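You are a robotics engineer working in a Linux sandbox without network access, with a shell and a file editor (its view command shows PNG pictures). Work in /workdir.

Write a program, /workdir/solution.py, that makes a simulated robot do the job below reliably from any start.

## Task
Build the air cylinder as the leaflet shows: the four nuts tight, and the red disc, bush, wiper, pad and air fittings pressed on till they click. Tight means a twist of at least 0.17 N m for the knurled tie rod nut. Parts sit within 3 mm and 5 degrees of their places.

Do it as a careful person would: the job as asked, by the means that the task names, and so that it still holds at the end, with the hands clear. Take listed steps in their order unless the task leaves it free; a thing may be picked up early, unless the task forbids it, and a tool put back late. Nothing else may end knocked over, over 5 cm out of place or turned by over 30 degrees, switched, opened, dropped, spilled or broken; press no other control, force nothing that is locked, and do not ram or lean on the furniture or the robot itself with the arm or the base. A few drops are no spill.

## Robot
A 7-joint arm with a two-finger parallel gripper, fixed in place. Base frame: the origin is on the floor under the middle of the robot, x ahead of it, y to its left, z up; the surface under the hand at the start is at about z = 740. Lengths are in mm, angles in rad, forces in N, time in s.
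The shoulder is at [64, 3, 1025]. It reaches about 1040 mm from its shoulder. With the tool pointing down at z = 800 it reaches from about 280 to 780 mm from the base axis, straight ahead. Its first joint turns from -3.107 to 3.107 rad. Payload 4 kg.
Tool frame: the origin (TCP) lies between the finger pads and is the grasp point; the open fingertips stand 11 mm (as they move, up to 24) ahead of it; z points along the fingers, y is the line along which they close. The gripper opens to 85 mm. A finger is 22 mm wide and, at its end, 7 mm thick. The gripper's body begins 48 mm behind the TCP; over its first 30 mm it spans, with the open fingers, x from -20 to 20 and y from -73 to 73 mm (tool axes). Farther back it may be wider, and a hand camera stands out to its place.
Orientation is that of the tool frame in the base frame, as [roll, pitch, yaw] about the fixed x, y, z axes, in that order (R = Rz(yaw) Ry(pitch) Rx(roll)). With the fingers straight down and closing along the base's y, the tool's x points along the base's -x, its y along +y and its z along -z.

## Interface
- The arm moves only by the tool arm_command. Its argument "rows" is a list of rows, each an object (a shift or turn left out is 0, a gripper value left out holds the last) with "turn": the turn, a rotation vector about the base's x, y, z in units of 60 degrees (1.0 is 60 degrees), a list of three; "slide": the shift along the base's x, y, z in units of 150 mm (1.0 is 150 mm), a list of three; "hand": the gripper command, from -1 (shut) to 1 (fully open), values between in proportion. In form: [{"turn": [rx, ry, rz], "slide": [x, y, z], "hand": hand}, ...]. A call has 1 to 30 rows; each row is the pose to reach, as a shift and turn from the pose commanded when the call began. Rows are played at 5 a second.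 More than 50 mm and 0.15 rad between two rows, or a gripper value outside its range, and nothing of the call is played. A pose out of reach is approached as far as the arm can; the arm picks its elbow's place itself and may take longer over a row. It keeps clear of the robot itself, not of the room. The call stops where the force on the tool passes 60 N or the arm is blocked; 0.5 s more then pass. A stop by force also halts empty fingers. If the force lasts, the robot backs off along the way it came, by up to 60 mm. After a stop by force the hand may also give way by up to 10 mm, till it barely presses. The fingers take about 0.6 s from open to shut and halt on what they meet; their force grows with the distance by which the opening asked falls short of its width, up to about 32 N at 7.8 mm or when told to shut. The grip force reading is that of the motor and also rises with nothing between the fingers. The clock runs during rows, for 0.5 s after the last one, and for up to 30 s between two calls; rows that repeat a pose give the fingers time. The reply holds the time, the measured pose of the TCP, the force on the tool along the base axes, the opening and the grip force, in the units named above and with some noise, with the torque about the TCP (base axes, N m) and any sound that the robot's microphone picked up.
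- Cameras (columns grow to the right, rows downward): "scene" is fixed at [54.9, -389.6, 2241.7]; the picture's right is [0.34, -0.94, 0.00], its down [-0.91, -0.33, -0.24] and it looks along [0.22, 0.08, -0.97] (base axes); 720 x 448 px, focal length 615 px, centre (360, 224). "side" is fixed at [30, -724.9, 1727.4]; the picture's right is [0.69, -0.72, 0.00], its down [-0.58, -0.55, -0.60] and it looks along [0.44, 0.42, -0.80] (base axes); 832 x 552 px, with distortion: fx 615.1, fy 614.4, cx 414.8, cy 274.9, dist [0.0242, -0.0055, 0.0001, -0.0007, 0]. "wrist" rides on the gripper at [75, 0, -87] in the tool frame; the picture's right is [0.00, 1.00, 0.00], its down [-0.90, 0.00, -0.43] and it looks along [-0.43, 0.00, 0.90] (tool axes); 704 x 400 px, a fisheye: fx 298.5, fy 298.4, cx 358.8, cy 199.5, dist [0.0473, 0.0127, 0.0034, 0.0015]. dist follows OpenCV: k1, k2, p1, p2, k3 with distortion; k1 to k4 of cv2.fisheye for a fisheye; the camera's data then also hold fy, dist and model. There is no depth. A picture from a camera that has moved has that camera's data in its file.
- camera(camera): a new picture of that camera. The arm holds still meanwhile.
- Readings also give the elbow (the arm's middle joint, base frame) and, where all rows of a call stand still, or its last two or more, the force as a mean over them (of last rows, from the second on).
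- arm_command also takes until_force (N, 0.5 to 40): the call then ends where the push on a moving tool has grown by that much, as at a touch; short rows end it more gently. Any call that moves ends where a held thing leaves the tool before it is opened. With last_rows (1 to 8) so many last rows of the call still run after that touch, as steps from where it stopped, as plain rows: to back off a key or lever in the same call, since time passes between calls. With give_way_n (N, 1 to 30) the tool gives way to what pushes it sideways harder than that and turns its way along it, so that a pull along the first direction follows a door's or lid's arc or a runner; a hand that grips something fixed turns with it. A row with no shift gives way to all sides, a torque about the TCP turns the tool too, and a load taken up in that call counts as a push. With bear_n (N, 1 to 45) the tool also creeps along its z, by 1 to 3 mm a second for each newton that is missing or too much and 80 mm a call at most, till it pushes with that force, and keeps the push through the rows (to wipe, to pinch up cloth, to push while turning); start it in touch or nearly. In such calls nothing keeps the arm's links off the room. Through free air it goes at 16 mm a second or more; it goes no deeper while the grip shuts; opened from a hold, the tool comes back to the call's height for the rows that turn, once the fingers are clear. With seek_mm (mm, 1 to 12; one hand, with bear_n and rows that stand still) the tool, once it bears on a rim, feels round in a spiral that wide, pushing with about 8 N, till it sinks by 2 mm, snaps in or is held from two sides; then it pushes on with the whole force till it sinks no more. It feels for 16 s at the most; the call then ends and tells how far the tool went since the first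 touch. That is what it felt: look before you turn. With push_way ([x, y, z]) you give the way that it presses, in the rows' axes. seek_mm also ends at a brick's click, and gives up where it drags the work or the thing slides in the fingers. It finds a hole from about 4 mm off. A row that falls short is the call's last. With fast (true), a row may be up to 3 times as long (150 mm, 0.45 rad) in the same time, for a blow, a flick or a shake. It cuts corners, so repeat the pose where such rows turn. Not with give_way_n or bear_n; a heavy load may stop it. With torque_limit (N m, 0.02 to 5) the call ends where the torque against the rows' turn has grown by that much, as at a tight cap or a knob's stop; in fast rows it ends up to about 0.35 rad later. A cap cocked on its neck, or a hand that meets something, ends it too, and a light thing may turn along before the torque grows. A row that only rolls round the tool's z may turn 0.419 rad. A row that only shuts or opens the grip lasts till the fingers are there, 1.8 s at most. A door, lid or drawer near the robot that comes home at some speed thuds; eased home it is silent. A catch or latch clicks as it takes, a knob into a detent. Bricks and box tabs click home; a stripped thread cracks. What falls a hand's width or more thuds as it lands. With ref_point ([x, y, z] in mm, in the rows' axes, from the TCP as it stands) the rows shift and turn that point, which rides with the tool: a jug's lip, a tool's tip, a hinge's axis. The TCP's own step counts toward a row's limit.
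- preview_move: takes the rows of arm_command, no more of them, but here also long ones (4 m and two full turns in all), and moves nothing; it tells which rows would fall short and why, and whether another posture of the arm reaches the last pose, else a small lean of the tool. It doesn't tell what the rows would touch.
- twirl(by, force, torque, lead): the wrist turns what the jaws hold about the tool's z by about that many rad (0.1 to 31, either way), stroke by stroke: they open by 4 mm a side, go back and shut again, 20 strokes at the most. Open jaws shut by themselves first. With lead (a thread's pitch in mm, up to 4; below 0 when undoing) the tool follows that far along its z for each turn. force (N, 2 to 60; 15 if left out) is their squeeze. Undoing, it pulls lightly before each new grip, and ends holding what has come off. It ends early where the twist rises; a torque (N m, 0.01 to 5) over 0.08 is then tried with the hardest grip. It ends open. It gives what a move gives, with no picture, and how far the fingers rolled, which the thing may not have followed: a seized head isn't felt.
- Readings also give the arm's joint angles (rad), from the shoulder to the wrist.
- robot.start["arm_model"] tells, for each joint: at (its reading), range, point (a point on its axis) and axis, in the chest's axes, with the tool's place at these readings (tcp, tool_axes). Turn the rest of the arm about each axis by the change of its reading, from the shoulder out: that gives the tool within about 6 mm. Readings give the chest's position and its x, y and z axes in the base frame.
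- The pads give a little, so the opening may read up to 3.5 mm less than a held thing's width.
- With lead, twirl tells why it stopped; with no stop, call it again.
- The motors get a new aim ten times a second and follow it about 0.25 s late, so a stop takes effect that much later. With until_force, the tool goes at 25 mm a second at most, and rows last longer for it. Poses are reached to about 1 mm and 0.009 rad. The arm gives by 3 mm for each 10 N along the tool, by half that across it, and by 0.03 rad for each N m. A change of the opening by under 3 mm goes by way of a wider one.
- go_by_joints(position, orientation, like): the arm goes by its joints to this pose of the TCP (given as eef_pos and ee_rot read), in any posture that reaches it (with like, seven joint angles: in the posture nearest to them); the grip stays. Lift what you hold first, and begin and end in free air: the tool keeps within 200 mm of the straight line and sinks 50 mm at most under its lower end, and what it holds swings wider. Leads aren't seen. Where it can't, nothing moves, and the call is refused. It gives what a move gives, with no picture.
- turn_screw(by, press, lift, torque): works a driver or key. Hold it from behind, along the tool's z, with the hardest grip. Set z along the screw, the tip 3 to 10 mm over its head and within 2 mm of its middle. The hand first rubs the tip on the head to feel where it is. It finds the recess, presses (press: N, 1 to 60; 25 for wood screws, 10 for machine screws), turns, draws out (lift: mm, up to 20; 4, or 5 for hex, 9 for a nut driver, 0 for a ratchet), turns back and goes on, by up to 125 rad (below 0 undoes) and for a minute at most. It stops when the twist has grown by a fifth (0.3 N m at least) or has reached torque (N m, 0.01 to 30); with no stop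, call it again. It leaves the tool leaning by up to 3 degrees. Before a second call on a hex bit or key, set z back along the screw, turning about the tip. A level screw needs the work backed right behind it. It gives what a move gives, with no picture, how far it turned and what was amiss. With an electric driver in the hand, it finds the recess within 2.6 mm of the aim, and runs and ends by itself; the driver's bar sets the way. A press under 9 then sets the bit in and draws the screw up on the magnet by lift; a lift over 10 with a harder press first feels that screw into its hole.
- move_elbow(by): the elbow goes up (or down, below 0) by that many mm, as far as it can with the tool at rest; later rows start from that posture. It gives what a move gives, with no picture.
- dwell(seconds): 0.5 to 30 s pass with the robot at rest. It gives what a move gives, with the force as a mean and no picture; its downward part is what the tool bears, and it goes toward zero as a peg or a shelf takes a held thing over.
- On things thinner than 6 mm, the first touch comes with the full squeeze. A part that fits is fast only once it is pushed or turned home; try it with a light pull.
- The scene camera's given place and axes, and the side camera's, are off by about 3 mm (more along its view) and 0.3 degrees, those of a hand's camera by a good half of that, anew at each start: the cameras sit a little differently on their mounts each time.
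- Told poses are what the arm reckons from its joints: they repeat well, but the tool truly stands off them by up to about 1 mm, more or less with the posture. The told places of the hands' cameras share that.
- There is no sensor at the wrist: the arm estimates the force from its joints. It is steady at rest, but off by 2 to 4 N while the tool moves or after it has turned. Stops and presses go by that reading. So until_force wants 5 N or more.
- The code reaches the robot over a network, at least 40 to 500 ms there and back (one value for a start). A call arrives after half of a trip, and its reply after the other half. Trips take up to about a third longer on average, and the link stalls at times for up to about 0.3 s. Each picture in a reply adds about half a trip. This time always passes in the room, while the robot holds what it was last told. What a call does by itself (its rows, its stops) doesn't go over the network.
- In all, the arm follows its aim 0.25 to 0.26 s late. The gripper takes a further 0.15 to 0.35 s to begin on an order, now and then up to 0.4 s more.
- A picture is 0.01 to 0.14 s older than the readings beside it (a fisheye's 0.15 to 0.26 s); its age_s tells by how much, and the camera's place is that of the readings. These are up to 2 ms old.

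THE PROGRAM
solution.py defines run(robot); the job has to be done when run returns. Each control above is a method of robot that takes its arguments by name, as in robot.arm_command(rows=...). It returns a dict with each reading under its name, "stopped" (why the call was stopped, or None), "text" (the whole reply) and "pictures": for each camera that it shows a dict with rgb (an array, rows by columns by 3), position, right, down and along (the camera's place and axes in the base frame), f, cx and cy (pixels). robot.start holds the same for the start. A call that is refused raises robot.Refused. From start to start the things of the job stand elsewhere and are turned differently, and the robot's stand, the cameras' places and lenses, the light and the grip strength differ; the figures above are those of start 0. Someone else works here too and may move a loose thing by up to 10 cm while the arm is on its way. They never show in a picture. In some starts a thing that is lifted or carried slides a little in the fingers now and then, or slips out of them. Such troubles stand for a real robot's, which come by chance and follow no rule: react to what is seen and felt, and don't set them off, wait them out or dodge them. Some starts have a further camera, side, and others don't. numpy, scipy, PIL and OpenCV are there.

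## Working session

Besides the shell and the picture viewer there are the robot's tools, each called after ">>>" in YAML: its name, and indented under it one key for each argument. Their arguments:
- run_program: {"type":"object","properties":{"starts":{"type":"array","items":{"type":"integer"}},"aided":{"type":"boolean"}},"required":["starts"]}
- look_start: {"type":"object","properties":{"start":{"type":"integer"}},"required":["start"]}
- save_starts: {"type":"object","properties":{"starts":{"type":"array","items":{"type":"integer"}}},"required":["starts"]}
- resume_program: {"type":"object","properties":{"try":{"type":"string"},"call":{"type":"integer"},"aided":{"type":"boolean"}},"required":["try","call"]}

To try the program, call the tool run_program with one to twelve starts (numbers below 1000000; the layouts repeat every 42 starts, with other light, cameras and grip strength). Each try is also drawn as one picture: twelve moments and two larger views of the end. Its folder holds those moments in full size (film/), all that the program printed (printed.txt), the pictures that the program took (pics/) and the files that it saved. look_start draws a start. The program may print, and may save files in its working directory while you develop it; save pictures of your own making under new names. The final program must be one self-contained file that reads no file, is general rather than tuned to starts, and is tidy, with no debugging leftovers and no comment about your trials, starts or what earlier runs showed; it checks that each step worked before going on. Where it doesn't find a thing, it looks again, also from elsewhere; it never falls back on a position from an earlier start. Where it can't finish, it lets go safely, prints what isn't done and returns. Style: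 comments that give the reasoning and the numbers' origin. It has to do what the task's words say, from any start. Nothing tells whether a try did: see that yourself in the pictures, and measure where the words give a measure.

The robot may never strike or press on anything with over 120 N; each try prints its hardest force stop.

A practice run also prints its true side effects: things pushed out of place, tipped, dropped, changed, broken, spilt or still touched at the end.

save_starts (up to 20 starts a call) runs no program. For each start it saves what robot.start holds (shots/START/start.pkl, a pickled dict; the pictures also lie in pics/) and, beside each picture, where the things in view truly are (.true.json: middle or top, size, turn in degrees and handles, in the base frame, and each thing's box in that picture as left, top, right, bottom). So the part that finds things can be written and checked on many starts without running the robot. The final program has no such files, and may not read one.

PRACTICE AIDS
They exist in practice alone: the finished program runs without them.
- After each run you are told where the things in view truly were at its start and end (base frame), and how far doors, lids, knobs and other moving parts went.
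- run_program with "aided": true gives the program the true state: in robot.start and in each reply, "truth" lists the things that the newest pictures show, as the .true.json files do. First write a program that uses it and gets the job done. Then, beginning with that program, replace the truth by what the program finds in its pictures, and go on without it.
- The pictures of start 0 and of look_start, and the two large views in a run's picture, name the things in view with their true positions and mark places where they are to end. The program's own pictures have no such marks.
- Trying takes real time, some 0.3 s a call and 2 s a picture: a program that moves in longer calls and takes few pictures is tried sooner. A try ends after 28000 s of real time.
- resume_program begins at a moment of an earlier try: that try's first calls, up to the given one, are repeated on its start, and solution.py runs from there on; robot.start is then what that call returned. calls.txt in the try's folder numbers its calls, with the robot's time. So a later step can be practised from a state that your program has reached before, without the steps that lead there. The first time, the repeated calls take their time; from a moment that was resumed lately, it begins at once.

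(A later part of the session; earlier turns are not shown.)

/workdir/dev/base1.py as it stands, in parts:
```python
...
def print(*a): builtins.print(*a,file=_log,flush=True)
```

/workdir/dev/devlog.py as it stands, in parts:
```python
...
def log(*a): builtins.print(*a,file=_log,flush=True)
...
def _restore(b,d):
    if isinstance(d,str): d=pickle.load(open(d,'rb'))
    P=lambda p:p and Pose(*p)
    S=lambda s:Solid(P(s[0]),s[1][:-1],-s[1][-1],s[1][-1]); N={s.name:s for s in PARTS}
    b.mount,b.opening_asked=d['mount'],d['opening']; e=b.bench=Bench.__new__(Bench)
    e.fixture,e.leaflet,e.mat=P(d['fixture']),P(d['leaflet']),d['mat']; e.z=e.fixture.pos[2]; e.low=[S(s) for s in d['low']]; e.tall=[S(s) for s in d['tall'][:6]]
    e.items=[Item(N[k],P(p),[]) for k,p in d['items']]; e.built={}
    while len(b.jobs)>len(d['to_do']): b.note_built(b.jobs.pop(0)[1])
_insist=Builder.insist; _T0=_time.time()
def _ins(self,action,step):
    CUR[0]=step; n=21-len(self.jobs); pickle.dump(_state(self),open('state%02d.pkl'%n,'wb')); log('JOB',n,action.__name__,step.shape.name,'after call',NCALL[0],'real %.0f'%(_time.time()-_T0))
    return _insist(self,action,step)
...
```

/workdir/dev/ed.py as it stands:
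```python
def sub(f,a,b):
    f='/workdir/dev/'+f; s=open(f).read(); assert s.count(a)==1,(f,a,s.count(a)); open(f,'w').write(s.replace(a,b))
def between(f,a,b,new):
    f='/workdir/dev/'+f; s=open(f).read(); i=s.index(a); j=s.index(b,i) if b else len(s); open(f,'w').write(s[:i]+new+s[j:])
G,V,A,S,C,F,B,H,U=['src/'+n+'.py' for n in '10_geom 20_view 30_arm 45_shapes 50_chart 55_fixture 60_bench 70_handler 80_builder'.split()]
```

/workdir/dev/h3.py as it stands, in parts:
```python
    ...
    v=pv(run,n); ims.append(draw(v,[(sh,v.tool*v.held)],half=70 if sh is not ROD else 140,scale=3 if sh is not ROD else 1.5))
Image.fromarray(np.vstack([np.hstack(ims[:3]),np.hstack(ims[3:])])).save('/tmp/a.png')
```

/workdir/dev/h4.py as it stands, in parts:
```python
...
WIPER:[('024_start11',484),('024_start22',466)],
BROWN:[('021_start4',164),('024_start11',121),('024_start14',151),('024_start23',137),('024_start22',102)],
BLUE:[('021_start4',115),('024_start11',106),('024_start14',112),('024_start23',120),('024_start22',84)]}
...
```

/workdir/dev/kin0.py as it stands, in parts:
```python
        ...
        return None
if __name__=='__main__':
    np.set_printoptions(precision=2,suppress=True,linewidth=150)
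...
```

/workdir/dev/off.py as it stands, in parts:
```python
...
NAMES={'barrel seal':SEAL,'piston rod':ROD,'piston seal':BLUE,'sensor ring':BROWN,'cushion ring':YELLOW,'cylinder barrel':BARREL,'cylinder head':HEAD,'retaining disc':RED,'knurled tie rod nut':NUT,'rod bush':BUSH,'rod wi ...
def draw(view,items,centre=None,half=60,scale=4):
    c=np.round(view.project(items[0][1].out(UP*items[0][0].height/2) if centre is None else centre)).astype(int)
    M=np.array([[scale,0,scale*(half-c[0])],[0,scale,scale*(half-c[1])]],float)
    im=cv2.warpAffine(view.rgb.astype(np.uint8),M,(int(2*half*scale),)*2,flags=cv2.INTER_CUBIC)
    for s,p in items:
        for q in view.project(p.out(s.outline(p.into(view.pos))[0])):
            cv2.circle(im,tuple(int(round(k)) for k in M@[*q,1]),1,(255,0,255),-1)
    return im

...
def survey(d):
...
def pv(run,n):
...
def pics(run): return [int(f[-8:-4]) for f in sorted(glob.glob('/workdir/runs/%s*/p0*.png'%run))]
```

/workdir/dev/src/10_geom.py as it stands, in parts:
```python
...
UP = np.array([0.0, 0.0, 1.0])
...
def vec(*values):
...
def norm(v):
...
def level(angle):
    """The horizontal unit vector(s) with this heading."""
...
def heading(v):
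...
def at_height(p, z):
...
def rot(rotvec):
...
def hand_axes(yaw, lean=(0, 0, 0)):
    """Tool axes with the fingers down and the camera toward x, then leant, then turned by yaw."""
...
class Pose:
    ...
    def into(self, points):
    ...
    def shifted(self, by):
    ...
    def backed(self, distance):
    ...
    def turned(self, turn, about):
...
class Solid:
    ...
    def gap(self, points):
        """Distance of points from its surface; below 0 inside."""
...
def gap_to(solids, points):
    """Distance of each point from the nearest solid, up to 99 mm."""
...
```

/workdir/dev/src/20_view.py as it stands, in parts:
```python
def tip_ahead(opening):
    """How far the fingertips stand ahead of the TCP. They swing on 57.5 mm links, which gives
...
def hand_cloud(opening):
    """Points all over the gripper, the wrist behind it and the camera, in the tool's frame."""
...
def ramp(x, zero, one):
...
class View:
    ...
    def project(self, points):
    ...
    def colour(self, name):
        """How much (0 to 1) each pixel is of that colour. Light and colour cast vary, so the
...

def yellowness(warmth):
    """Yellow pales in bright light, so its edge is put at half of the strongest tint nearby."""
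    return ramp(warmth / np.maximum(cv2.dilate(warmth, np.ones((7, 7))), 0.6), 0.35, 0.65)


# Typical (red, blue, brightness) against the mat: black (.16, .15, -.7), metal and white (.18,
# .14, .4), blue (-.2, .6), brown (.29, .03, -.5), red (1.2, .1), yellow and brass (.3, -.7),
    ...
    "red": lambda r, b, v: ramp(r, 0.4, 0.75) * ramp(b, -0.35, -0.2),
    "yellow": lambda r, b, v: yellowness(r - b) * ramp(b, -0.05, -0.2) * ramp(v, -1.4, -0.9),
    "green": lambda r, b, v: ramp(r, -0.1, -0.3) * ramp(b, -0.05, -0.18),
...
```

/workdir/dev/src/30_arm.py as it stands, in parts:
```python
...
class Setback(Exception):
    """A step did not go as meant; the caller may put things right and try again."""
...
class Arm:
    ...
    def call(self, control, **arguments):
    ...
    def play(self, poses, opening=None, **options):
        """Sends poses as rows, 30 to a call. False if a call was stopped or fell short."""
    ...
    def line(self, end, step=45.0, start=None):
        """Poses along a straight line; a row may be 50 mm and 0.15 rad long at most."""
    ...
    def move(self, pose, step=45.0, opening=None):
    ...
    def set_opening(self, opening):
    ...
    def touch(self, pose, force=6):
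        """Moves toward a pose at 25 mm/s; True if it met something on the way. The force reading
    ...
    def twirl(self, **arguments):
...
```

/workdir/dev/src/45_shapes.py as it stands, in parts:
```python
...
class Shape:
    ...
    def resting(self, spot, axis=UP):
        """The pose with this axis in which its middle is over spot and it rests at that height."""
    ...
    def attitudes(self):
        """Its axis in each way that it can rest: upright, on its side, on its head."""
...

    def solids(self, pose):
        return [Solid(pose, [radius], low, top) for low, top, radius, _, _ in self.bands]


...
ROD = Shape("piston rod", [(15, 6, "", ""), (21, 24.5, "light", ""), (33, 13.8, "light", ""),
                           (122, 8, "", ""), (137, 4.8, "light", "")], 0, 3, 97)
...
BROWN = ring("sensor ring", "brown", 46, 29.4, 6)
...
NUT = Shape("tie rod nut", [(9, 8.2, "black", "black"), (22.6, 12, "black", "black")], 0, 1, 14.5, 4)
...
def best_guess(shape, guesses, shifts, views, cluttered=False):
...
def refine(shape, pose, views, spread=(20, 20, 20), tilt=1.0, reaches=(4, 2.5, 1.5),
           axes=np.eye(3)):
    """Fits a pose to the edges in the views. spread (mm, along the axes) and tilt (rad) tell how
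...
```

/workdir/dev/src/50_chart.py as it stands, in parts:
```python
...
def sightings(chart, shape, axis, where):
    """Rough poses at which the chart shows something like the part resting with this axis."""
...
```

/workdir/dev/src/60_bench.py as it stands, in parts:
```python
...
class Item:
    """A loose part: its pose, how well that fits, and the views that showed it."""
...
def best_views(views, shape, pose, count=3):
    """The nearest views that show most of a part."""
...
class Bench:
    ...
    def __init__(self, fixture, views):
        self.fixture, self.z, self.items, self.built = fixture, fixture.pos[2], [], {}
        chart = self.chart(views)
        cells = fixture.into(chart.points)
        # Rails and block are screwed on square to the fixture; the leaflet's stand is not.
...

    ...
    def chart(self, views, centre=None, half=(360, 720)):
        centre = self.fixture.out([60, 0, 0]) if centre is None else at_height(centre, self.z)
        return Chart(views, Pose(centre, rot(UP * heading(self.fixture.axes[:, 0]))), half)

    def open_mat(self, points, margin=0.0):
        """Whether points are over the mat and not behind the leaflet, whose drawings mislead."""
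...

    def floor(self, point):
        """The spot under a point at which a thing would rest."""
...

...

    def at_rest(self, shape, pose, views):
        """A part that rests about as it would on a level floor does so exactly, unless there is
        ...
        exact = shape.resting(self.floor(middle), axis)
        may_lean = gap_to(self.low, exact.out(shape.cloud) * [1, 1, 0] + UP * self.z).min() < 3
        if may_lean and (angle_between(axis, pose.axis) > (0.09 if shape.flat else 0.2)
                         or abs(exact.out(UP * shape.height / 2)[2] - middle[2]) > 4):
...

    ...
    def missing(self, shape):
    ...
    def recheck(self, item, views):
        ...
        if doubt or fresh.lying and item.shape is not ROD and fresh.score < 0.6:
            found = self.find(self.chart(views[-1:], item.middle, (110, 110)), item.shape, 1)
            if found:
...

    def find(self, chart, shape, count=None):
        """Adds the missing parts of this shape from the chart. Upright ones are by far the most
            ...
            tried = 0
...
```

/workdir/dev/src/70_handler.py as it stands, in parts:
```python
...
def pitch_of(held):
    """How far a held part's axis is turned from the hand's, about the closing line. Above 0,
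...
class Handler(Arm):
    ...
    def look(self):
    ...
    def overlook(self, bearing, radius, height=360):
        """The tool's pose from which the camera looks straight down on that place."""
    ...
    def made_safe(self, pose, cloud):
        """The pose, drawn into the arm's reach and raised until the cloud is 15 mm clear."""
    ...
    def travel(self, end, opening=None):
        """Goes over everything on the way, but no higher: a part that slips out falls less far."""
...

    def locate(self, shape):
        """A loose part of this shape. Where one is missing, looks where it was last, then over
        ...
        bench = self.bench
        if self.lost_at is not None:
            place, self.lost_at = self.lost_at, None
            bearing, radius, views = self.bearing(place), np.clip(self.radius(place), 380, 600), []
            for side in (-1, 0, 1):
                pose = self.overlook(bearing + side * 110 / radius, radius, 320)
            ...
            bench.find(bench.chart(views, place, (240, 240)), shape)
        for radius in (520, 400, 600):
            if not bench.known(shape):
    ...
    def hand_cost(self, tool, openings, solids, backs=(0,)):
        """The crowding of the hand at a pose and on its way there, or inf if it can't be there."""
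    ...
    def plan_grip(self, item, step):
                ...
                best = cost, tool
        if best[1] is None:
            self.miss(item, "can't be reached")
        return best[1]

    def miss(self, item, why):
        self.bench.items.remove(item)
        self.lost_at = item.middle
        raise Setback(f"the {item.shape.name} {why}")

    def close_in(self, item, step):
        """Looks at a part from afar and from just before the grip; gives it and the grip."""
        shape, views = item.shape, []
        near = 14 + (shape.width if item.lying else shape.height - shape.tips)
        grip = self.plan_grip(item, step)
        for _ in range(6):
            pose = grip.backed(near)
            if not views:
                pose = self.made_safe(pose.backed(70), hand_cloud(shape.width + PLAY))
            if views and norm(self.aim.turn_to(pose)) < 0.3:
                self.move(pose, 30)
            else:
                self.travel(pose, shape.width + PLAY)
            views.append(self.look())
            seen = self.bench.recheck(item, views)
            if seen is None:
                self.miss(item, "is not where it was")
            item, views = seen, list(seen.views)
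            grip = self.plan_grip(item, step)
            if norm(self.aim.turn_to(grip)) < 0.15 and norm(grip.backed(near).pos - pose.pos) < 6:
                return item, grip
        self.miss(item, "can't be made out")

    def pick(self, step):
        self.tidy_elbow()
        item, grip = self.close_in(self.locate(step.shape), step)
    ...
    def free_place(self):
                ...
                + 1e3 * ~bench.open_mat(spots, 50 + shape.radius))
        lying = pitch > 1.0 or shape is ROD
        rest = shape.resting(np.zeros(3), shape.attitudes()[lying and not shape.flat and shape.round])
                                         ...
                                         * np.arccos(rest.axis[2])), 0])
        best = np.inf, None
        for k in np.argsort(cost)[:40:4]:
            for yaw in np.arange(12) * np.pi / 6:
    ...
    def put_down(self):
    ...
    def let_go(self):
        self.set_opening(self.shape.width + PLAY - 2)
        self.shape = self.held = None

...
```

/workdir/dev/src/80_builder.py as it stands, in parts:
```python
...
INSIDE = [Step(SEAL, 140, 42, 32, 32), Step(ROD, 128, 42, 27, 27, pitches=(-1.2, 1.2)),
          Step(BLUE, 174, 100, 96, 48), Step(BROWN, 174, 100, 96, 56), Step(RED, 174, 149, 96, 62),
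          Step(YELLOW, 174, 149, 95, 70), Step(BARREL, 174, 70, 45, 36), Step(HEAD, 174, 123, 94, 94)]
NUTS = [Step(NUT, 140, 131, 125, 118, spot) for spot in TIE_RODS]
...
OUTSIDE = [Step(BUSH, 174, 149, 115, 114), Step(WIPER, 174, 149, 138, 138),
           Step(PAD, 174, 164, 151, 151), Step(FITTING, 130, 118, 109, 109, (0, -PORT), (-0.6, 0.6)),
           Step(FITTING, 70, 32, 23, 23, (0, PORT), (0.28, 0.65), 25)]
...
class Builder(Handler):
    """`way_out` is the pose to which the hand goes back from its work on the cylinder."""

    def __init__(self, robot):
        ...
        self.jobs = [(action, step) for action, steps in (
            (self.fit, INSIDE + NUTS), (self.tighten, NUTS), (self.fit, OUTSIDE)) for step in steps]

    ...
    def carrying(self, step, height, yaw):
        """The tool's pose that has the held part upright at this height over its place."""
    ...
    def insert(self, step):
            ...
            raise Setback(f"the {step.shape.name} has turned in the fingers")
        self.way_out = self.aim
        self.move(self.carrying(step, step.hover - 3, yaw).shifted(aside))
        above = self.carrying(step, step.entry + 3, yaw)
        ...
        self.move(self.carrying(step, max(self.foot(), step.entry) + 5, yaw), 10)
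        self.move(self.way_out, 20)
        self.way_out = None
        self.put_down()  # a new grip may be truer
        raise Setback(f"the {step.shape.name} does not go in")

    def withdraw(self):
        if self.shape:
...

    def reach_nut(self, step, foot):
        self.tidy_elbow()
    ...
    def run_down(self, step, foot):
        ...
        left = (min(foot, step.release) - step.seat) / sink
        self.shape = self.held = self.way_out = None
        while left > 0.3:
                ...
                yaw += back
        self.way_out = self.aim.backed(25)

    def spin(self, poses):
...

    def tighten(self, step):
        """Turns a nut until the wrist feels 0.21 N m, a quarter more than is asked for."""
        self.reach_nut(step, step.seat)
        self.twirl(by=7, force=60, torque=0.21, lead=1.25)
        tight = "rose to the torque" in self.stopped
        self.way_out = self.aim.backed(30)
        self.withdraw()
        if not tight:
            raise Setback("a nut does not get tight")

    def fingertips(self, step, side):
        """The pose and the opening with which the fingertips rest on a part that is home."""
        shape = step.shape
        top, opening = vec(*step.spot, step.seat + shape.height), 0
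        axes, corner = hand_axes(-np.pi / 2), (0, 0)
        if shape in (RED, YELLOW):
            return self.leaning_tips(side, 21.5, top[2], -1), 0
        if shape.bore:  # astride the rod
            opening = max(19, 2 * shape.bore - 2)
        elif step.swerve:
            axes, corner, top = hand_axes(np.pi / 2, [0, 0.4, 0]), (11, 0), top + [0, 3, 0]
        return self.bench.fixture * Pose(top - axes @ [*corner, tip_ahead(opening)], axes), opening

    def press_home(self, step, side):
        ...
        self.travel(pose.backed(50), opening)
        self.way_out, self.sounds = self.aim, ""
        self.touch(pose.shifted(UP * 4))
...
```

```bash
cd /workdir/dev; A=1 W=330 ./lg 027 | tail -6; cat > x3.py <<'EOF'
def run(robot):
    B=Builder(robot); _restore(B,'/workdir/runs/024_start22/state12.pkl')
    def T(tag):
        r=B.call('camera',camera='wrist')
        log('NOTE',tag,[y for c,y in sorted({(tuple(t['centre'][:2]),t['yaw']) for t in r['truth'] if 'nut' in t['name']})],[(t['centre'],t['tilt'],t['foot_top_z']) for t in r['truth'] if 'head' in t['name']])
    def turn(a): B.spin([B.aim.turned(-UP*x,B.aim.pos) for x in np.linspace(0,a,int(abs(a)/.4)+2)[1:]])
    for k in (0,2,3):
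        s=NUTS[k]; B.reach_nut(s,s.seat); turn(5); B.set_opening(0); turn(-5); B.set_opening(32); B.withdraw()
    T('loose')
    s=NUTS[1]
    B.reach_nut(s,s.seat); B.twirl(by=7,force=60,torque=0.05,lead=1.25); T(.05)
    B.way_out=B.aim.backed(30); B.withdraw(); B.reach_nut(s,s.seat)
    for k in range(3):
        B.set_opening(0); B.play(B.line(B.aim.turned(-UP*0.8,B.aim.pos))); B.set_opening(32); T('own')
EOF
./mk x3.py
```

```text
 #74 2 [479.9, -79.6, 896.2] y1.63 l0.00 -0.00 F [0.3, 0.2, 0.7] o 23.2 21.8 el -36 t 1193.6 
 #75 30 [480.0, -79.6, 896.5] y-2.27 l0.00 -0.00 F [-0.9, -0.3, 0.5] o 24.0 21.7 el 104 t 1200.6 
 #76 2 [480.0, -79.7, 896.5] y-2.27 l0.00 -0.00 F [0.1, -0.2, 0.0] o 32.0 0.0 el 103 t 1202.3 
NOTE own2 [171.0, -83.0, 88.0, 133.0] [([511.0, -65.0, 852.0], 0, [834.0, 870.0])]
 #78 13 [480.2, -79.7, 921.0] y2.41 l0.00 0.00 F [-0.1, -0.7, -1.1] o 32.0 0.0 el 192 t 1206.8 
 #79 22 [481.9, -80.6, 949.7] y1.86 l0.00 0.00 F [1.0, 0.0, 0.3] o 32.0 0.0 el 258 t 1209.3 ['out of reach, approached as far as the arm can: row 6 (row 6: joint 6, 7 at its end (1 is at the shoulder); short by 4.0 mm and 0.105 rad)']
```

>>> resume_program:
  try: "runs/024_start22"
  call: 407
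  aided: true

```text
start 22: the program ran to its end; ended at 1145 s after 49 calls; force stops 0; side effects: none; picture: runs/028_start22/film.png
truly, at the start (base frame, mm): barrel seal middle [594.0, 104.0, 746.0], turned -91.0 degrees; piston rod middle [371.0, -54.0, 808.0], turned 90.0 degrees; piston seal middle [665.0, 145.0, 744.0], turned -87.0 degrees; sensor ring middle [570.0, 305.0, 751.0], turned -90.0 degrees; cushion ring middle [397.0, 163.0, 743.0], turned -103.0 degrees; cylinder barrel middle [552.0, -211.0, 772.0], turned -19.0 degrees; cylinder head middle [622.0, -397.0, 758.0], turned 171.0 degrees; retaining disc middle [470.0, 130.0, 752.0], turned -93.0 degrees; knurled tie rod nut middle [675.0, -3.0, 751.0], turned 165.0 degrees; knurled tie rod nut middle [315.0, -329.0, 751.0], turned -80.0 degrees; knurled tie rod nut middle [347.0, 122.0, 751.0], turned 80.0 degrees; knurled tie rod nut middle [415.0, -150.0, 751.0], turned 90.0 degrees; rod bush middle [667.0, -104.0, 752.0], turned 139.0 degrees; rod wiper ring middle [403.0, 281.0, 744.0], turned -113.0 degrees; pressure pad middle [335.0, 190.0, 752.0], turned 178.0 degrees; air fitting middle [317.0, -239.0, 755.0], turned -15.0 degrees
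truly, at the end (base frame, mm): barrel seal middle [510.0, -50.0, 774.0], turned -154.0 degrees; piston rod middle [510.0, -50.0, 835.0], turned 137.0 degrees; cylinder barrel middle [510.0, -50.0, 808.0], turned -19.0 degrees; cylinder head middle [510.0, -65.0, 852.0], turned -90.0 degrees; knurled tie rod nut middle [480.0, -80.0, 869.0], turned 141.0 degrees; knurled tie rod nut middle [480.0, -20.0, 871.0], turned 11.0 degrees; knurled tie rod nut middle [540.0, -80.0, 871.0], turned 155.0 degrees; knurled tie rod nut middle [540.0, -20.0, 871.0], turned 162.0 degrees; rod bush middle [667.0, -104.0, 752.0], turned 139.0 degrees; rod wiper ring middle [403.0, 281.0, 744.0], turned -113.0 degrees; pressure pad middle [335.0, 190.0, 752.0], turned 178.0 degrees; air fitting middle [317.0, -239.0, 755.0], turned -15.0 degrees; air fitting middle [505.0, -430.0, 755.0], turned 148.0 degrees; air cylinder leaflet middle [824.0, -96.0, 873.0], turned -88.0 degrees
```

```bash
cd /workdir/dev; ./lk 028 | sed 's/\.0\b//g'
```

```text
NOTE loose [-8, 11, 155, 162] [([511, -64, 852], 0, [834, 870])]
 #33 twirl by=7 force=60 torqu=0.05 lead=1.25 [479.6, -80, 896.7] y0.54 l-0.01 -0.00 o 36 0.1 el -8 t 1115.3 TIGHT ['fingers rolled: 2.915', 'strokes: 3']
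NOTE 0.05 [-175, 11, 155, 162] [([510, -65, 852], 1, [833, 871])]
NOTE own [146, 11, 155, 162] [([510, -65, 852], 1, [833, 871])]
NOTE own [143, 11, 155, 162] [([510, -65, 852], 1, [833, 871])]
NOTE own [141, 11, 155, 162] [([510, -65, 852], 1, [833, 871])]
```

```bash
cd /workdir/dev
cat > x3.py <<'EOF'
def run(robot):
    B=Builder(robot); _restore(B,'/workdir/runs/024_start22/state12.pkl')
    def T(tag):
        r=B.call('camera',camera='wrist')
        log('NOTE',tag,[y for c,y in sorted({(tuple(t['centre'][:2]),t['yaw']) for t in r['truth'] if 'nut' in t['name']})])
    for s in NUTS: B.tighten(s)
    T('twirled')
    for rnd in range(3):
        for s in NUTS:
            B.reach_nut(s,s.seat); B.set_opening(0); B.play(B.line(B.aim.turned(-UP*1.2,B.aim.pos))); B.set_opening(32); B.way_out=B.aim.backed(30); B.withdraw()
        T('own')
EOF
./mk x3.py
```

```text
(no output)
```

>>> resume_program:
  try: "runs/024_start22"
  call: 407
  aided: true

```text
start 22: the program ran to its end; ended at 1323 s after 94 calls; force stops 0; side effects: none; picture: runs/029_start22/film.png
truly, at the start (base frame, mm): barrel seal middle [594.0, 104.0, 746.0], turned -91.0 degrees; piston rod middle [371.0, -54.0, 808.0], turned 90.0 degrees; piston seal middle [665.0, 145.0, 744.0], turned -87.0 degrees; sensor ring middle [570.0, 305.0, 751.0], turned -90.0 degrees; cushion ring middle [397.0, 163.0, 743.0], turned -103.0 degrees; cylinder barrel middle [552.0, -211.0, 772.0], turned -19.0 degrees; cylinder head middle [622.0, -397.0, 758.0], turned 171.0 degrees; retaining disc middle [470.0, 130.0, 752.0], turned -93.0 degrees; knurled tie rod nut middle [675.0, -3.0, 751.0], turned 165.0 degrees; knurled tie rod nut middle [315.0, -329.0, 751.0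], turned -80.0 degrees; knurled tie rod nut middle [347.0, 122.0, 751.0], turned 80.0 degrees; knurled tie rod nut middle [415.0, -150.0, 751.0], turned 90.0 degrees; rod bush middle [667.0, -104.0, 752.0], turned 139.0 degrees; rod wiper ring middle [403.0, 281.0, 744.0], turned -113.0 degrees; pressure pad middle [335.0, 190.0, 752.0], turned 178.0 degrees; air fitting middle [317.0, -239.0, 755.0], turned -15.0 degrees
truly, at the end (base frame, mm): barrel seal middle [510.0, -50.0, 774.0], turned -154.0 degrees; piston rod middle [510.0, -50.0, 835.0], turned 137.0 degrees; cylinder barrel middle [510.0, -50.0, 808.0], turned -20.0 degrees; cylinder head middle [510.0, -64.0, 852.0], turned -90.0 degrees; knurled tie rod nut middle [480.0, -80.0, 869.0], turned -159.0 degrees; knurled tie rod nut middle [480.0, -20.0, 869.0], turned -83.0 degrees; knurled tie rod nut middle [540.0, -80.0, 869.0], turned 75.0 degrees; knurled tie rod nut middle [540.0, -20.0, 869.0], turned 62.0 degrees; rod bush middle [667.0, -104.0, 752.0], turned 139.0 degrees; rod wiper ring middle [403.0, 281.0, 744.0], turned -113.0 degrees; pressure pad middle [335.0, 190.0, 752.0], turned 178.0 degrees; air fitting middle [317.0, -239.0, 755.0], turned -15.0 degrees; air fitting middle [505.0, -430.0, 755.0], turned 148.0 degrees; air cylinder leaflet middle [824.0, -96.0, 873.0], turned -88.0 degrees
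```

```bash
cd /workdir/dev; ./lk 029 | sed 's/\.0\b//g'; python det.py "cushion ring,rod bush" 3 5 7 10
```

```text
 #5 twirl by=7 force=60 torqu=0.21 lead=1.25 [539.8, -20.1, 896.5] y0.22 l0.01 0.00 o 36.8 0.1 el -1 t 1048.1 TIGHT ['fingers rolled: 4.957', 'strokes: 7']
 #9 twirl by=7 force=60 torqu=0.21 lead=1.25 [480.6, -80, 896.1] y-0.28 l0.00 0.00 o 36.8 0.2 el 17 t 1091.9 TIGHT ['fingers rolled: 5.585', 'strokes: 4']
 #13 twirl by=7 force=60 torqu=0.21 lead=1.25 [539.8, -79.8, 895.8] y-0.06 l0.01 -0.01 o 36.8 0.1 el 17 t 1123 TIGHT ['fingers rolled: 3.176', 'strokes: 3']
 #17 twirl by=7 force=60 torqu=0.21 lead=1.25 [479.9, -19.7, 895.7] y0.42 l-0.00 0.01 o 36.8 0.1 el 0 t 1151.2 TIGHT ['fingers rolled: 3.019', 'strokes: 3']
NOTE twirled [-147, -78, 75, 62]
NOTE own [-157, -82, 75, 62]
NOTE own [-158, -82, 75, 62]
NOTE own [-159, -83, 75, 62]
3    find rod bush 0.69/0.50@357,-238,0 0.48/0.27@415,127,0 0.47/0.41@356,-234,179
3    find cushion ring 0.56/0.35@355,-231,0
3 (4+15s) 17 rod bush e=[-0.5 -0.1 -0. ] tilt 0/0 s=0.50; cushion ring e=[ -55.2 -360.4   -7. ] tilt 0/26 s=0.35
5    find rod bush 0.69/0.49@329,-266,0 0.51/0.36@366,161,0 0.44/0.41@330,-262,179
5    find cushion ring 1.21/0.86@360,159,0
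5 (4+13s) 17 rod bush e=[ 1.8 -1.5  0. ] tilt 0/0 s=0.49
7    find rod bush 0.95/0.67@351,235,0 0.58/0.48@349,236,179 0.43/0.24@336,413,79
7    find cushion ring 1.01/0.67@329,421,17 0.58/0.32@345,235,0
7 (4+10s) 17 cushion ring e=[ 3.2 -1.4 -0.5] tilt 18/0 s=0.67
10    find rod bush 0.75/0.59@376,-226,0 0.54/0.31@483,132,77 0.44/0.41@373,-225,179
10    find cushion ring 0.55/0.36@370,-224,0
10 (4+9s) 17 cushion ring e=[-117.6 -354.2   -7. ] tilt 0/28 s=0.36
```

```bash
cd /workdir/dev; cat > h5.py <<'EOF'
from off import *
ims=[];ims2=[]
for n,name in [(3,'cushion ring'),(10,'cushion ring'),(7,'cushion ring'),(3,'rod bush'),(5,'rod bush')]:
    V,T=survey(n); t=[t for t in T if t['name']==name][0]; c=np.array(t['centre']); sh=NAMES[name]
    v=best_views(V,sh,Pose(c))[0]; uv=v.project(c).astype(int)
    crop=lambda im:cv2.resize(im[uv[1]-24:uv[1]+24,uv[0]-24:uv[0]+24],None,fx=5,fy=5,interpolation=cv2.INTER_NEAREST)
    ims.append(crop(v.rgb).astype(np.uint8)); ims2.append(np.repeat((crop(v.colour('yellow'))*255).astype(np.uint8)[...,None],3,2))
    r,b,vv=v._colours['tones']; print(n,name,(r-b)[uv[1],uv[0]-16:uv[0]+17:2].round(1), b[uv[1],uv[0]-16:uv[0]+17:2].round(1))
Image.fromarray(np.vstack([np.hstack(ims),np.hstack(ims2)])).save('/tmp/a.png')
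EOF
python h5.py
```

```text
3 cushion ring [-0.   0.   0.2  0.8  1.3  1.6  1.4  0.7  0.3  1.1  1.3  1.5  1.4  1.1  0.6  0.1  0.1] [ 0.  -0.  -0.1 -0.5 -1.  -1.2 -1.1 -0.4 -0.2 -0.8 -1.  -1.2 -1.1 -0.8 -0.4 -0.   0. ]
10 cushion ring [0.4 0.9 0.9 0.9 0.8 0.9 0.3 0.2 0.2 0.1 0.4 1.1 1.  0.9 0.8 0.5 0.1] [-0.2 -0.7 -0.7 -0.7 -0.6 -0.7 -0.   0.1  0.   0.  -0.2 -0.8 -0.8 -0.7 -0.6 -0.4 -0. ]
7 cushion ring [0.2 0.8 1.  1.1 1.  1.2 0.5 0.2 0.2 0.2 0.2 0.6 1.  1.1 1.  0.7 0.2] [-0.1 -0.5 -0.8 -0.8 -0.7 -0.9 -0.3 -0.  -0.  -0.   0.  -0.3 -0.7 -0.8 -0.8 -0.5 -0.2]
3 rod bush [0.3 0.6 0.7 1.1 1.6 1.  0.9 1.  1.3 0.8 0.8 0.9 1.2 0.4 0.1 0.  0. ] [-0.2 -0.4 -0.5 -0.7 -1.1 -0.5 -0.5 -0.6 -0.9 -0.5 -0.5 -0.6 -0.8 -0.3 -0.   0.  -0. ]
5 rod bush [0.1 0.4 0.6 0.7 1.3 1.2 1.1 0.6 0.5 1.2 0.7 0.7 0.9 1.1 0.3 0.  0. ] [-0.  -0.3 -0.4 -0.4 -1.  -0.6 -0.6 -0.2 -0.1 -0.9 -0.5 -0.5 -0.6 -0.8 -0.2 -0.   0. ]
```

View /tmp/a.png

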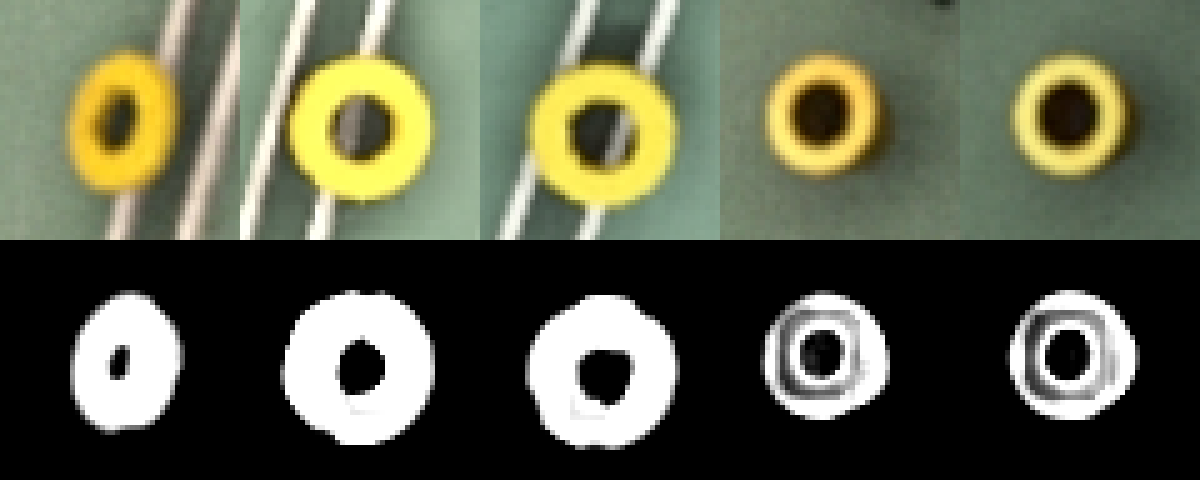

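```bash
cd /workdir/dev; python - <<'EOF'
from ed import *
between(V,'def yellowness','# Typical','''def yellowness(warmth, brightness):
    """Yellow pales in bright light, so its edge is put at half of the best lit tint nearby."""
    full = cv2.dilate(warmth * ramp(brightness, -0.8, -0.1), np.ones((7, 7)))
    return ramp(warmth / np.maximum(full, 0.6), 0.35, 0.65) * ramp(brightness, -1.4, -0.9)


''')
sub(V,'yellowness(r - b) * ramp(b, -0.05, -0.2) * ramp(v, -1.4, -0.9)','yellowness(r - b, v) * ramp(b, -0.05, -0.2)')
sub(B,'''        self.fixture, self.z, self.items, self.built = fixture, fixture.pos[2], [], {}
''','''        self.fixture, self.z = fixture, fixture.pos[2]
        self.items, self.built, self.refuted = [], {}, []
''')
sub(B,'''if centre is None else at_height(centre, self.z)''','''if centre is None else centre''')
between(B,'    def floor(','    def solids(','''    def supports(self):
        return self.low + [solid for item in self.built.values() for solid in item.solids]

    def floor(self, point):
        """The spot under a point, or just over it, at which a thing would rest."""
        tops = [solid.pose.pos[2] + solid.half[-1] for solid in self.supports()
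                if solid.gap(at_height(point, solid.pose.pos[2])) < 0]
        return at_height(point, max([self.z] + [top for top in tops if top < point[2] + 20]))

''')
sub(B,'''    def at_rest(self''','''    def fit_tumbled(self, shape, pose, views):
        """As fit, for a part that has fallen and may lean on something at any slant."""
        spot = self.floor(pose.out(UP * shape.height / 2))
        shifts = vec(*[(x, y, z) for x in range(-10, 11, 2) for y in range(-10, 11, 2)
                       for z in (-8, -4, 0, 4, 8)])
        rough = [best_guess(shape, [shape.resting(spot, rot(level(a) * tilt) @ UP)
                                    for a in np.arange(12) * np.pi / 6], shifts, views)
                 for tilt in (np.arange(0.3, 1.6, 0.3) if shape.flat else np.arange(0.4, 3, 0.4))]
        return max((Item(shape, refine(shape, guess, views, (5, 5, 5), 0.2), views)
                    for guess in rough), key=lambda item: item.score)

    def at_rest(self''')
sub(B,'''        may_lean = gap_to(self.low, exact.out(shape.cloud) * [1, 1, 0] + UP * self.z).min() < 3
''','''        may_lean = gap_to(self.low, exact.out(shape.cloud) * [1, 1, 0] + UP * self.z).min() < 3
''')
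sub(B,'self.chart(views[-1:], item.middle, (110, 110)), item.shape, 1)','self.chart(views[-1:], self.floor(item.middle), (110, 110)),\n                              item.shape, 1)')
between(B,'    def find(',None,'''    def find(self, chart, shape, count=None, least=0.55):
        """Adds the missing parts of this shape from the chart. Upright ones are by far the most
        usual, so other attitudes are only tried where those don't convince, and count less."""
        count, found = count or self.missing(shape), []
        where = self.open_mat(chart.points)
        taken = [solid for solid in self.solids() if solid not in self.low]
        passes = [(axis, self.fit, 0.15 * (axis[2] < -0.5)) for axis in shape.attitudes()]
        passes += [(UP, self.fit_tumbled, 0.1)] * (shape.round and shape.height < 40)
        for axis, fit, handicap in passes:
            tried = 0
            for score, pose in sightings(chart, shape, axis, where):
                if tried > count + 2 or sum(merit > 1.05 for merit, _ in found) >= count:
                    break
                spot = self.floor(pose.out(UP * shape.height / 2))
                pose = pose.shifted(UP * (spot - chart.frame.pos))
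                views = best_views(chart.views, shape, pose)
                if views and is_free(shape, pose, taken):
                    tried += 1
                    if fit == self.fit or gap_to(self.supports(), spot) < shape.radius + 10:
                        item = fit(shape, pose, views)
                        found.append((item.score + 0.5 * score - handicap - self.doubt(item), item))
            if sum(merit > 1.05 for merit, _ in found) >= count:
                break
        added = []
        log('   find', shape.name, ' '.join('%.2f/%.2f@%d,%d,%d,%d' % (m, i.score, *i.middle - UP * self.z, np.degrees(np.arccos(min(1,i.pose.axis[2])))) for m, i in sorted(found, key=lambda f: -f[0])[:count + 2]))  # DEV
        for merit, item in sorted(found, key=lambda fit: -fit[0]):
            if merit > least and len(added) < count and is_free(shape, item.pose, self.solids()):
                added.append(item)
                self.items.append(item)
        return added

    def doubt(self, item):
        """What speaks against a sighting: it has proved wrong before, or it is a black part where
        the block and the base have their dark holes."""
        before = sum(other.shape is item.shape and norm(other.middle - item.middle) < 15
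                     for other in self.refuted)
        on_top = 15 < self.floor(item.middle)[2] - self.z < 40
        return 0.2 * before + 0.5 * (on_top and item.shape is NUT)


def is_free(shape, pose, solids):
    """Whether a part at this pose keeps out of the solids, but for the error of a rough fit."""
    core = np.outer(np.arange(7, max(8, shape.height), 4), UP)
    return gap_to(solids, pose.out(core)).min() > 0 and np.mean(
        gap_to(solids, pose.out(shape.cloud)) < -1) < 0.3


''')
between(H,'        if self.lost_at is not None:\n            place','        for radius in (520, 400, 600)','''        if self.lost_at is not None:
            self.search_near(self.lost_at, shape)
            self.lost_at = None
''')
sub(H,'''    def locate(self, shape):''','''    def search_near(self, place, shape):
        """Looks round a place from three sides: on the bench, then on the base and the head."""
        bench, views = self.bench, []
        bearing, radius = self.bearing(place), np.clip(self.radius(place), 380, 600)
        for side, out in ((-100, -40), (0, 60), (100, -40)):
            pose = self.overlook(bearing + side / radius, radius + out, 320)
            self.travel(self.made_safe(pose, hand_cloud(85)), 85)
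            views.append(self.look())
        bench.find(bench.chart(views, at_height(place, bench.z), (240, 240)), shape, least=0.7)
        for height in (32, 118):
            if bench.missing(shape) and norm(bench.fixture.into(place)[:2]) < 150:
                bench.find(bench.chart(views, bench.fixture.out(UP * height), (90, 110)), shape)

    def locate(self, shape):''')
sub(H,'''        if best[1] is None:
            self.miss(item, "can't be reached")
        return best[1]
''','''        if best[1] is None:
            self.shove(item)
            self.miss(item, "can't be reached")
        return best[1]

    def shove(self, item):
        """Pushes a part that the fingers can't get round toward the open, if there is a way."""
        bench, best = self.bench, (np.inf, None, None)
        solids, cloud = bench.solids(item), item.pose.out(item.shape.cloud) + 3 * UP
        for way in heading(bench.fixture.axes[:, 0]) + np.arange(16) * np.pi / 8:
            push = level(way) * 70
            gaps = [gap_to(solids, cloud + push * share).min() for share in np.linspace(0, 1, 12)]
            if min(gaps) < min(gaps[0], 1) - 1.5 or not bench.open_mat(item.middle + push, 40):
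                continue
            room = min(50, gap_to(solids, at_height(item.middle + push, bench.z + 4)))
            behind = item.middle + level(way) * (((cloud - item.middle) @ level(way)).min() - 11)
            for yaw in (way + np.pi / 2, way - np.pi / 2):
                for lean in [(x, y, 0) for x in (0, 0.5, -0.5) for y in (0, 0.5, -0.5)]:
                    start = Pose(at_height(behind, cloud[:, 2].min() + 8 * norm(lean)),
                                 hand_axes(yaw, lean)).backed(tip_ahead(0))
                    cost = norm(lean) - 0.05 * room + 0.01 * abs(self.radius(behind + push) - 480)
                    if cost < best[0]:
                        cost += max(self.hand_cost(start.shifted(push * share), [0], solids, (0, 45))
                                    for share in np.linspace(0, 1, 5))
                    if cost < best[0]:
                        best = cost, start, push
        _, start, push = best
        log('NOTE shove', best[0], push)  # DEV
        if start:
            self.travel(start.backed(45), 0)
            self.touch(start)
            self.touch(self.aim.shifted(push), 8)
            self.touch(self.aim.backed(45), 10)
''')
sub(H,'''        self.bench.items.remove(item)
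        self.lost_at = item.middle
''','''        self.bench.items.remove(item)
        self.bench.refuted.append(item)
        self.lost_at = item.middle
''')
between(H,'        lying = pitch > 1.0','        best = np.inf, None\n        for k in','''        lying = shape.round and not shape.flat and (pitch > 1.0 or shape is ROD)
        lean = np.clip(pitch - np.arccos(shape.attitudes()[int(lying)][2]), -0.9, 0.9)
        turn = hand_axes(0, [0, lean * np.sign(pitch_of(self.held)), 0])
''')
# way_out as a position
sub(U,'`way_out` is the pose to which','`way_out` is the place to which')
sub(U,'        self.way_out = self.aim\n        self.move(self.carrying(step, step.hover - 3','        self.way_out = self.aim.pos\n        self.move(self.carrying(step, step.hover - 3')
sub(U,'''        self.move(self.way_out, 20)
        self.way_out = None
        self.put_down()''','''        self.back_out()
        self.put_down()''')
between(U,'    def withdraw','    def reach_nut','''    def back_out(self):
        if self.way_out is not None:
            self.move(Pose(self.way_out, self.aim.axes), 25)
            self.way_out = None

    def withdraw(self):
        if self.shape:
            self.let_go()
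        self.back_out()

''')
sub(U,'''        self.way_out = self.aim
        if self.touch(pose):''','''        self.way_out = self.aim.pos
        if self.touch(pose):''')
sub(U,'self.shape = self.held = self.way_out = None','self.shape = self.held = None')
sub(U,'''        self.way_out = self.aim.backed(25)
''','')
sub(U,'self.way_out, self.sounds = self.aim, ""','self.way_out, self.sounds = self.aim.pos, ""')
between(U,'    def tighten','    def fingertips','''    def tighten(self, step):
        """Turns a nut until the wrist feels 0.19 N m. A weak grip slips at little more."""
        self.reach_nut(step, step.seat)
        self.twirl(by=7, force=60, torque=0.19, lead=1.25)
        tight = "rose to the torque" in self.stopped
        self.withdraw()
        if not tight:
            raise Setback("a nut does not get tight")

    def retighten(self, step):
        """Each nut takes some load off those before it, so all are gone over again, with the
        hardest grip, until the fingers slip on the knurl."""
        self.reach_nut(step, step.seat)
        self.set_opening(0)
        gripped = abs(self.opening - NUT.width) < 3.5
        self.play(self.line(self.aim.turned(-1.2 * UP, self.aim.pos)))
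        self.set_opening(NUT.width + 8)
        self.withdraw()
        if not gripped:
            raise Setback("the fingers did not get hold of a nut")

''')
sub(U,'''            (self.fit, INSIDE + NUTS), (self.tighten, NUTS), (self.fit, OUTSIDE)) for step in steps]''','''            (self.fit, INSIDE + NUTS), (self.tighten, NUTS), (self.retighten, NUTS),
            (self.fit, OUTSIDE)) for step in steps]''')
sub('devlog.py','n=21-len','n=25-len')
sub('devlog.py',"e.built={}","e.built={}; e.refuted=[]")
sub('devlog.py',"while len(b.jobs)>len(d['to_do']):","while len(b.jobs)>len(d['to_do'])+4*('left' in d and len(d['to_do'])>5):")
EOF
python det.py x
```

```text
0 (4+18s) 17 retaining disc e=[ 1.1 -0.3 -0.1] tilt 6/0 s=0.83
2 (3+10s) 17 
3 (4+31s) 17 
4 (4+14s) 17 piston rod e=[ 0.6 -2.9  0.8] tilt 99/99 s=0.49; piston seal e=[ 4.  -8.6 18.3] tilt 50/16 s=0.84
5 (4+14s) 17 
7 (4+17s) 17 cushion ring e=[ 3.2 -1.4 -0.5] tilt 18/0 s=0.67
10 (4+15s) 17 
11 (3+20s) 17 piston rod e=[-2.1  0.7  0.8] tilt 99/99 s=0.49; tie rod nut e=[0.  3.2 1. ] tilt 90/0 s=0.56
13 (3+9s) 17 
14 (3+14s) 17 
23 (4+22s) 17 
31 (3+25s) 17 
```

```bash
cd /workdir/dev; python - <<'EOF'
from ed import *
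sub(B,'''        return max((Item(shape, refine(shape, guess, views, (5, 5, 5), 0.2), views)
                    for guess in rough), key=lambda item: item.score)
''','''        items = [Item(shape, pose, views)]
        for guess in rough:
            item = Item(shape, refine(shape, guess, views, (5, 5, 5), 0.2), views)
            points = item.pose.out(shape.cloud)
            if gap_to(self.solids(), points[points[:, 2] > item.middle[2] - 4]).min() < 4:
                items.append(item)
        return max(items, key=lambda item: item.score)
''')
EOF
python det.py "piston seal,tie rod nut" 4 11; cat > h6.py <<'EOF'
from off import *
exec(open('devlog.py').read().split('STEPS=')[1].split('_insist=')[0].split('\n',1)[1])
class D(Builder):
    def __init__(s):
        s.jobs=[(None,st) for st in INSIDE+NUTS*3+OUTSIDE]
def bench(run,k):
    b=D(); _restore(b,glob.glob('/workdir/runs/%s*/state%02d.pkl'%(run,k))[0]); return b.bench
if __name__=='__main__':
    b=bench('024_start14',3); b.items=[i for i in b.items if i.shape is not BROWN]
    P=[n for n in pics('024_start14') if n>162][:3]; V=[pv('024_start14',n) for n in P]; t0=time.time()
    b.find(b.chart(V,vec(398,461,b.z),(240,240)),BROWN,least=.7); print(time.time()-t0,[t for t in V[1].truth if 'sensor' in t['name']])
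EOF
python h6.py
```

```text
4    find piston seal 0.94/0.66@273,648,11,14 0.56/0.38@272,648,4,0
4    find tie rod nut 1.33/0.94@384,234,11,0 1.31/0.94@269,333,11,0 1.30/0.90@330,393,11,0 1.25/0.90@636,335,11,0
4 (4+16s) 17 piston rod e=[ 0.6 -2.9  0.8] tilt 99/99 s=0.49
11    find piston seal 1.13/0.80@561,-271,9,17
11    find tie rod nut 1.31/0.96@56,-714,11,0 1.27/0.90@205,-576,11,0 1.11/0.92@57,-719,11,179 1.04/0.79@174,-263,11,0 0.94/0.66@171,-261,11,89 0.93/0.57@55,-717,11,90
11 (4+20s) 17 piston rod e=[-2.1  0.7  0.8] tilt 99/99 s=0.49; tie rod nut e=[0.  3.2 1. ] tilt 90/0 s=0.56
   find sensor ring 0.75/0.66@408,433,27,40 0.50/0.31@411,430,10,22
3.9866480827331543 [{'name': 'sensor ring', 'centre': [409.0, 433.0, 767.0], 'size': [46.0, 46.0, 6.0], 'yaw': -167.0, 'tilt': 139, 'foot_top_z': [749.0, 785.0]}]
```

```bash
cd /workdir/dev; ./mk
```

```text
(no output)
```

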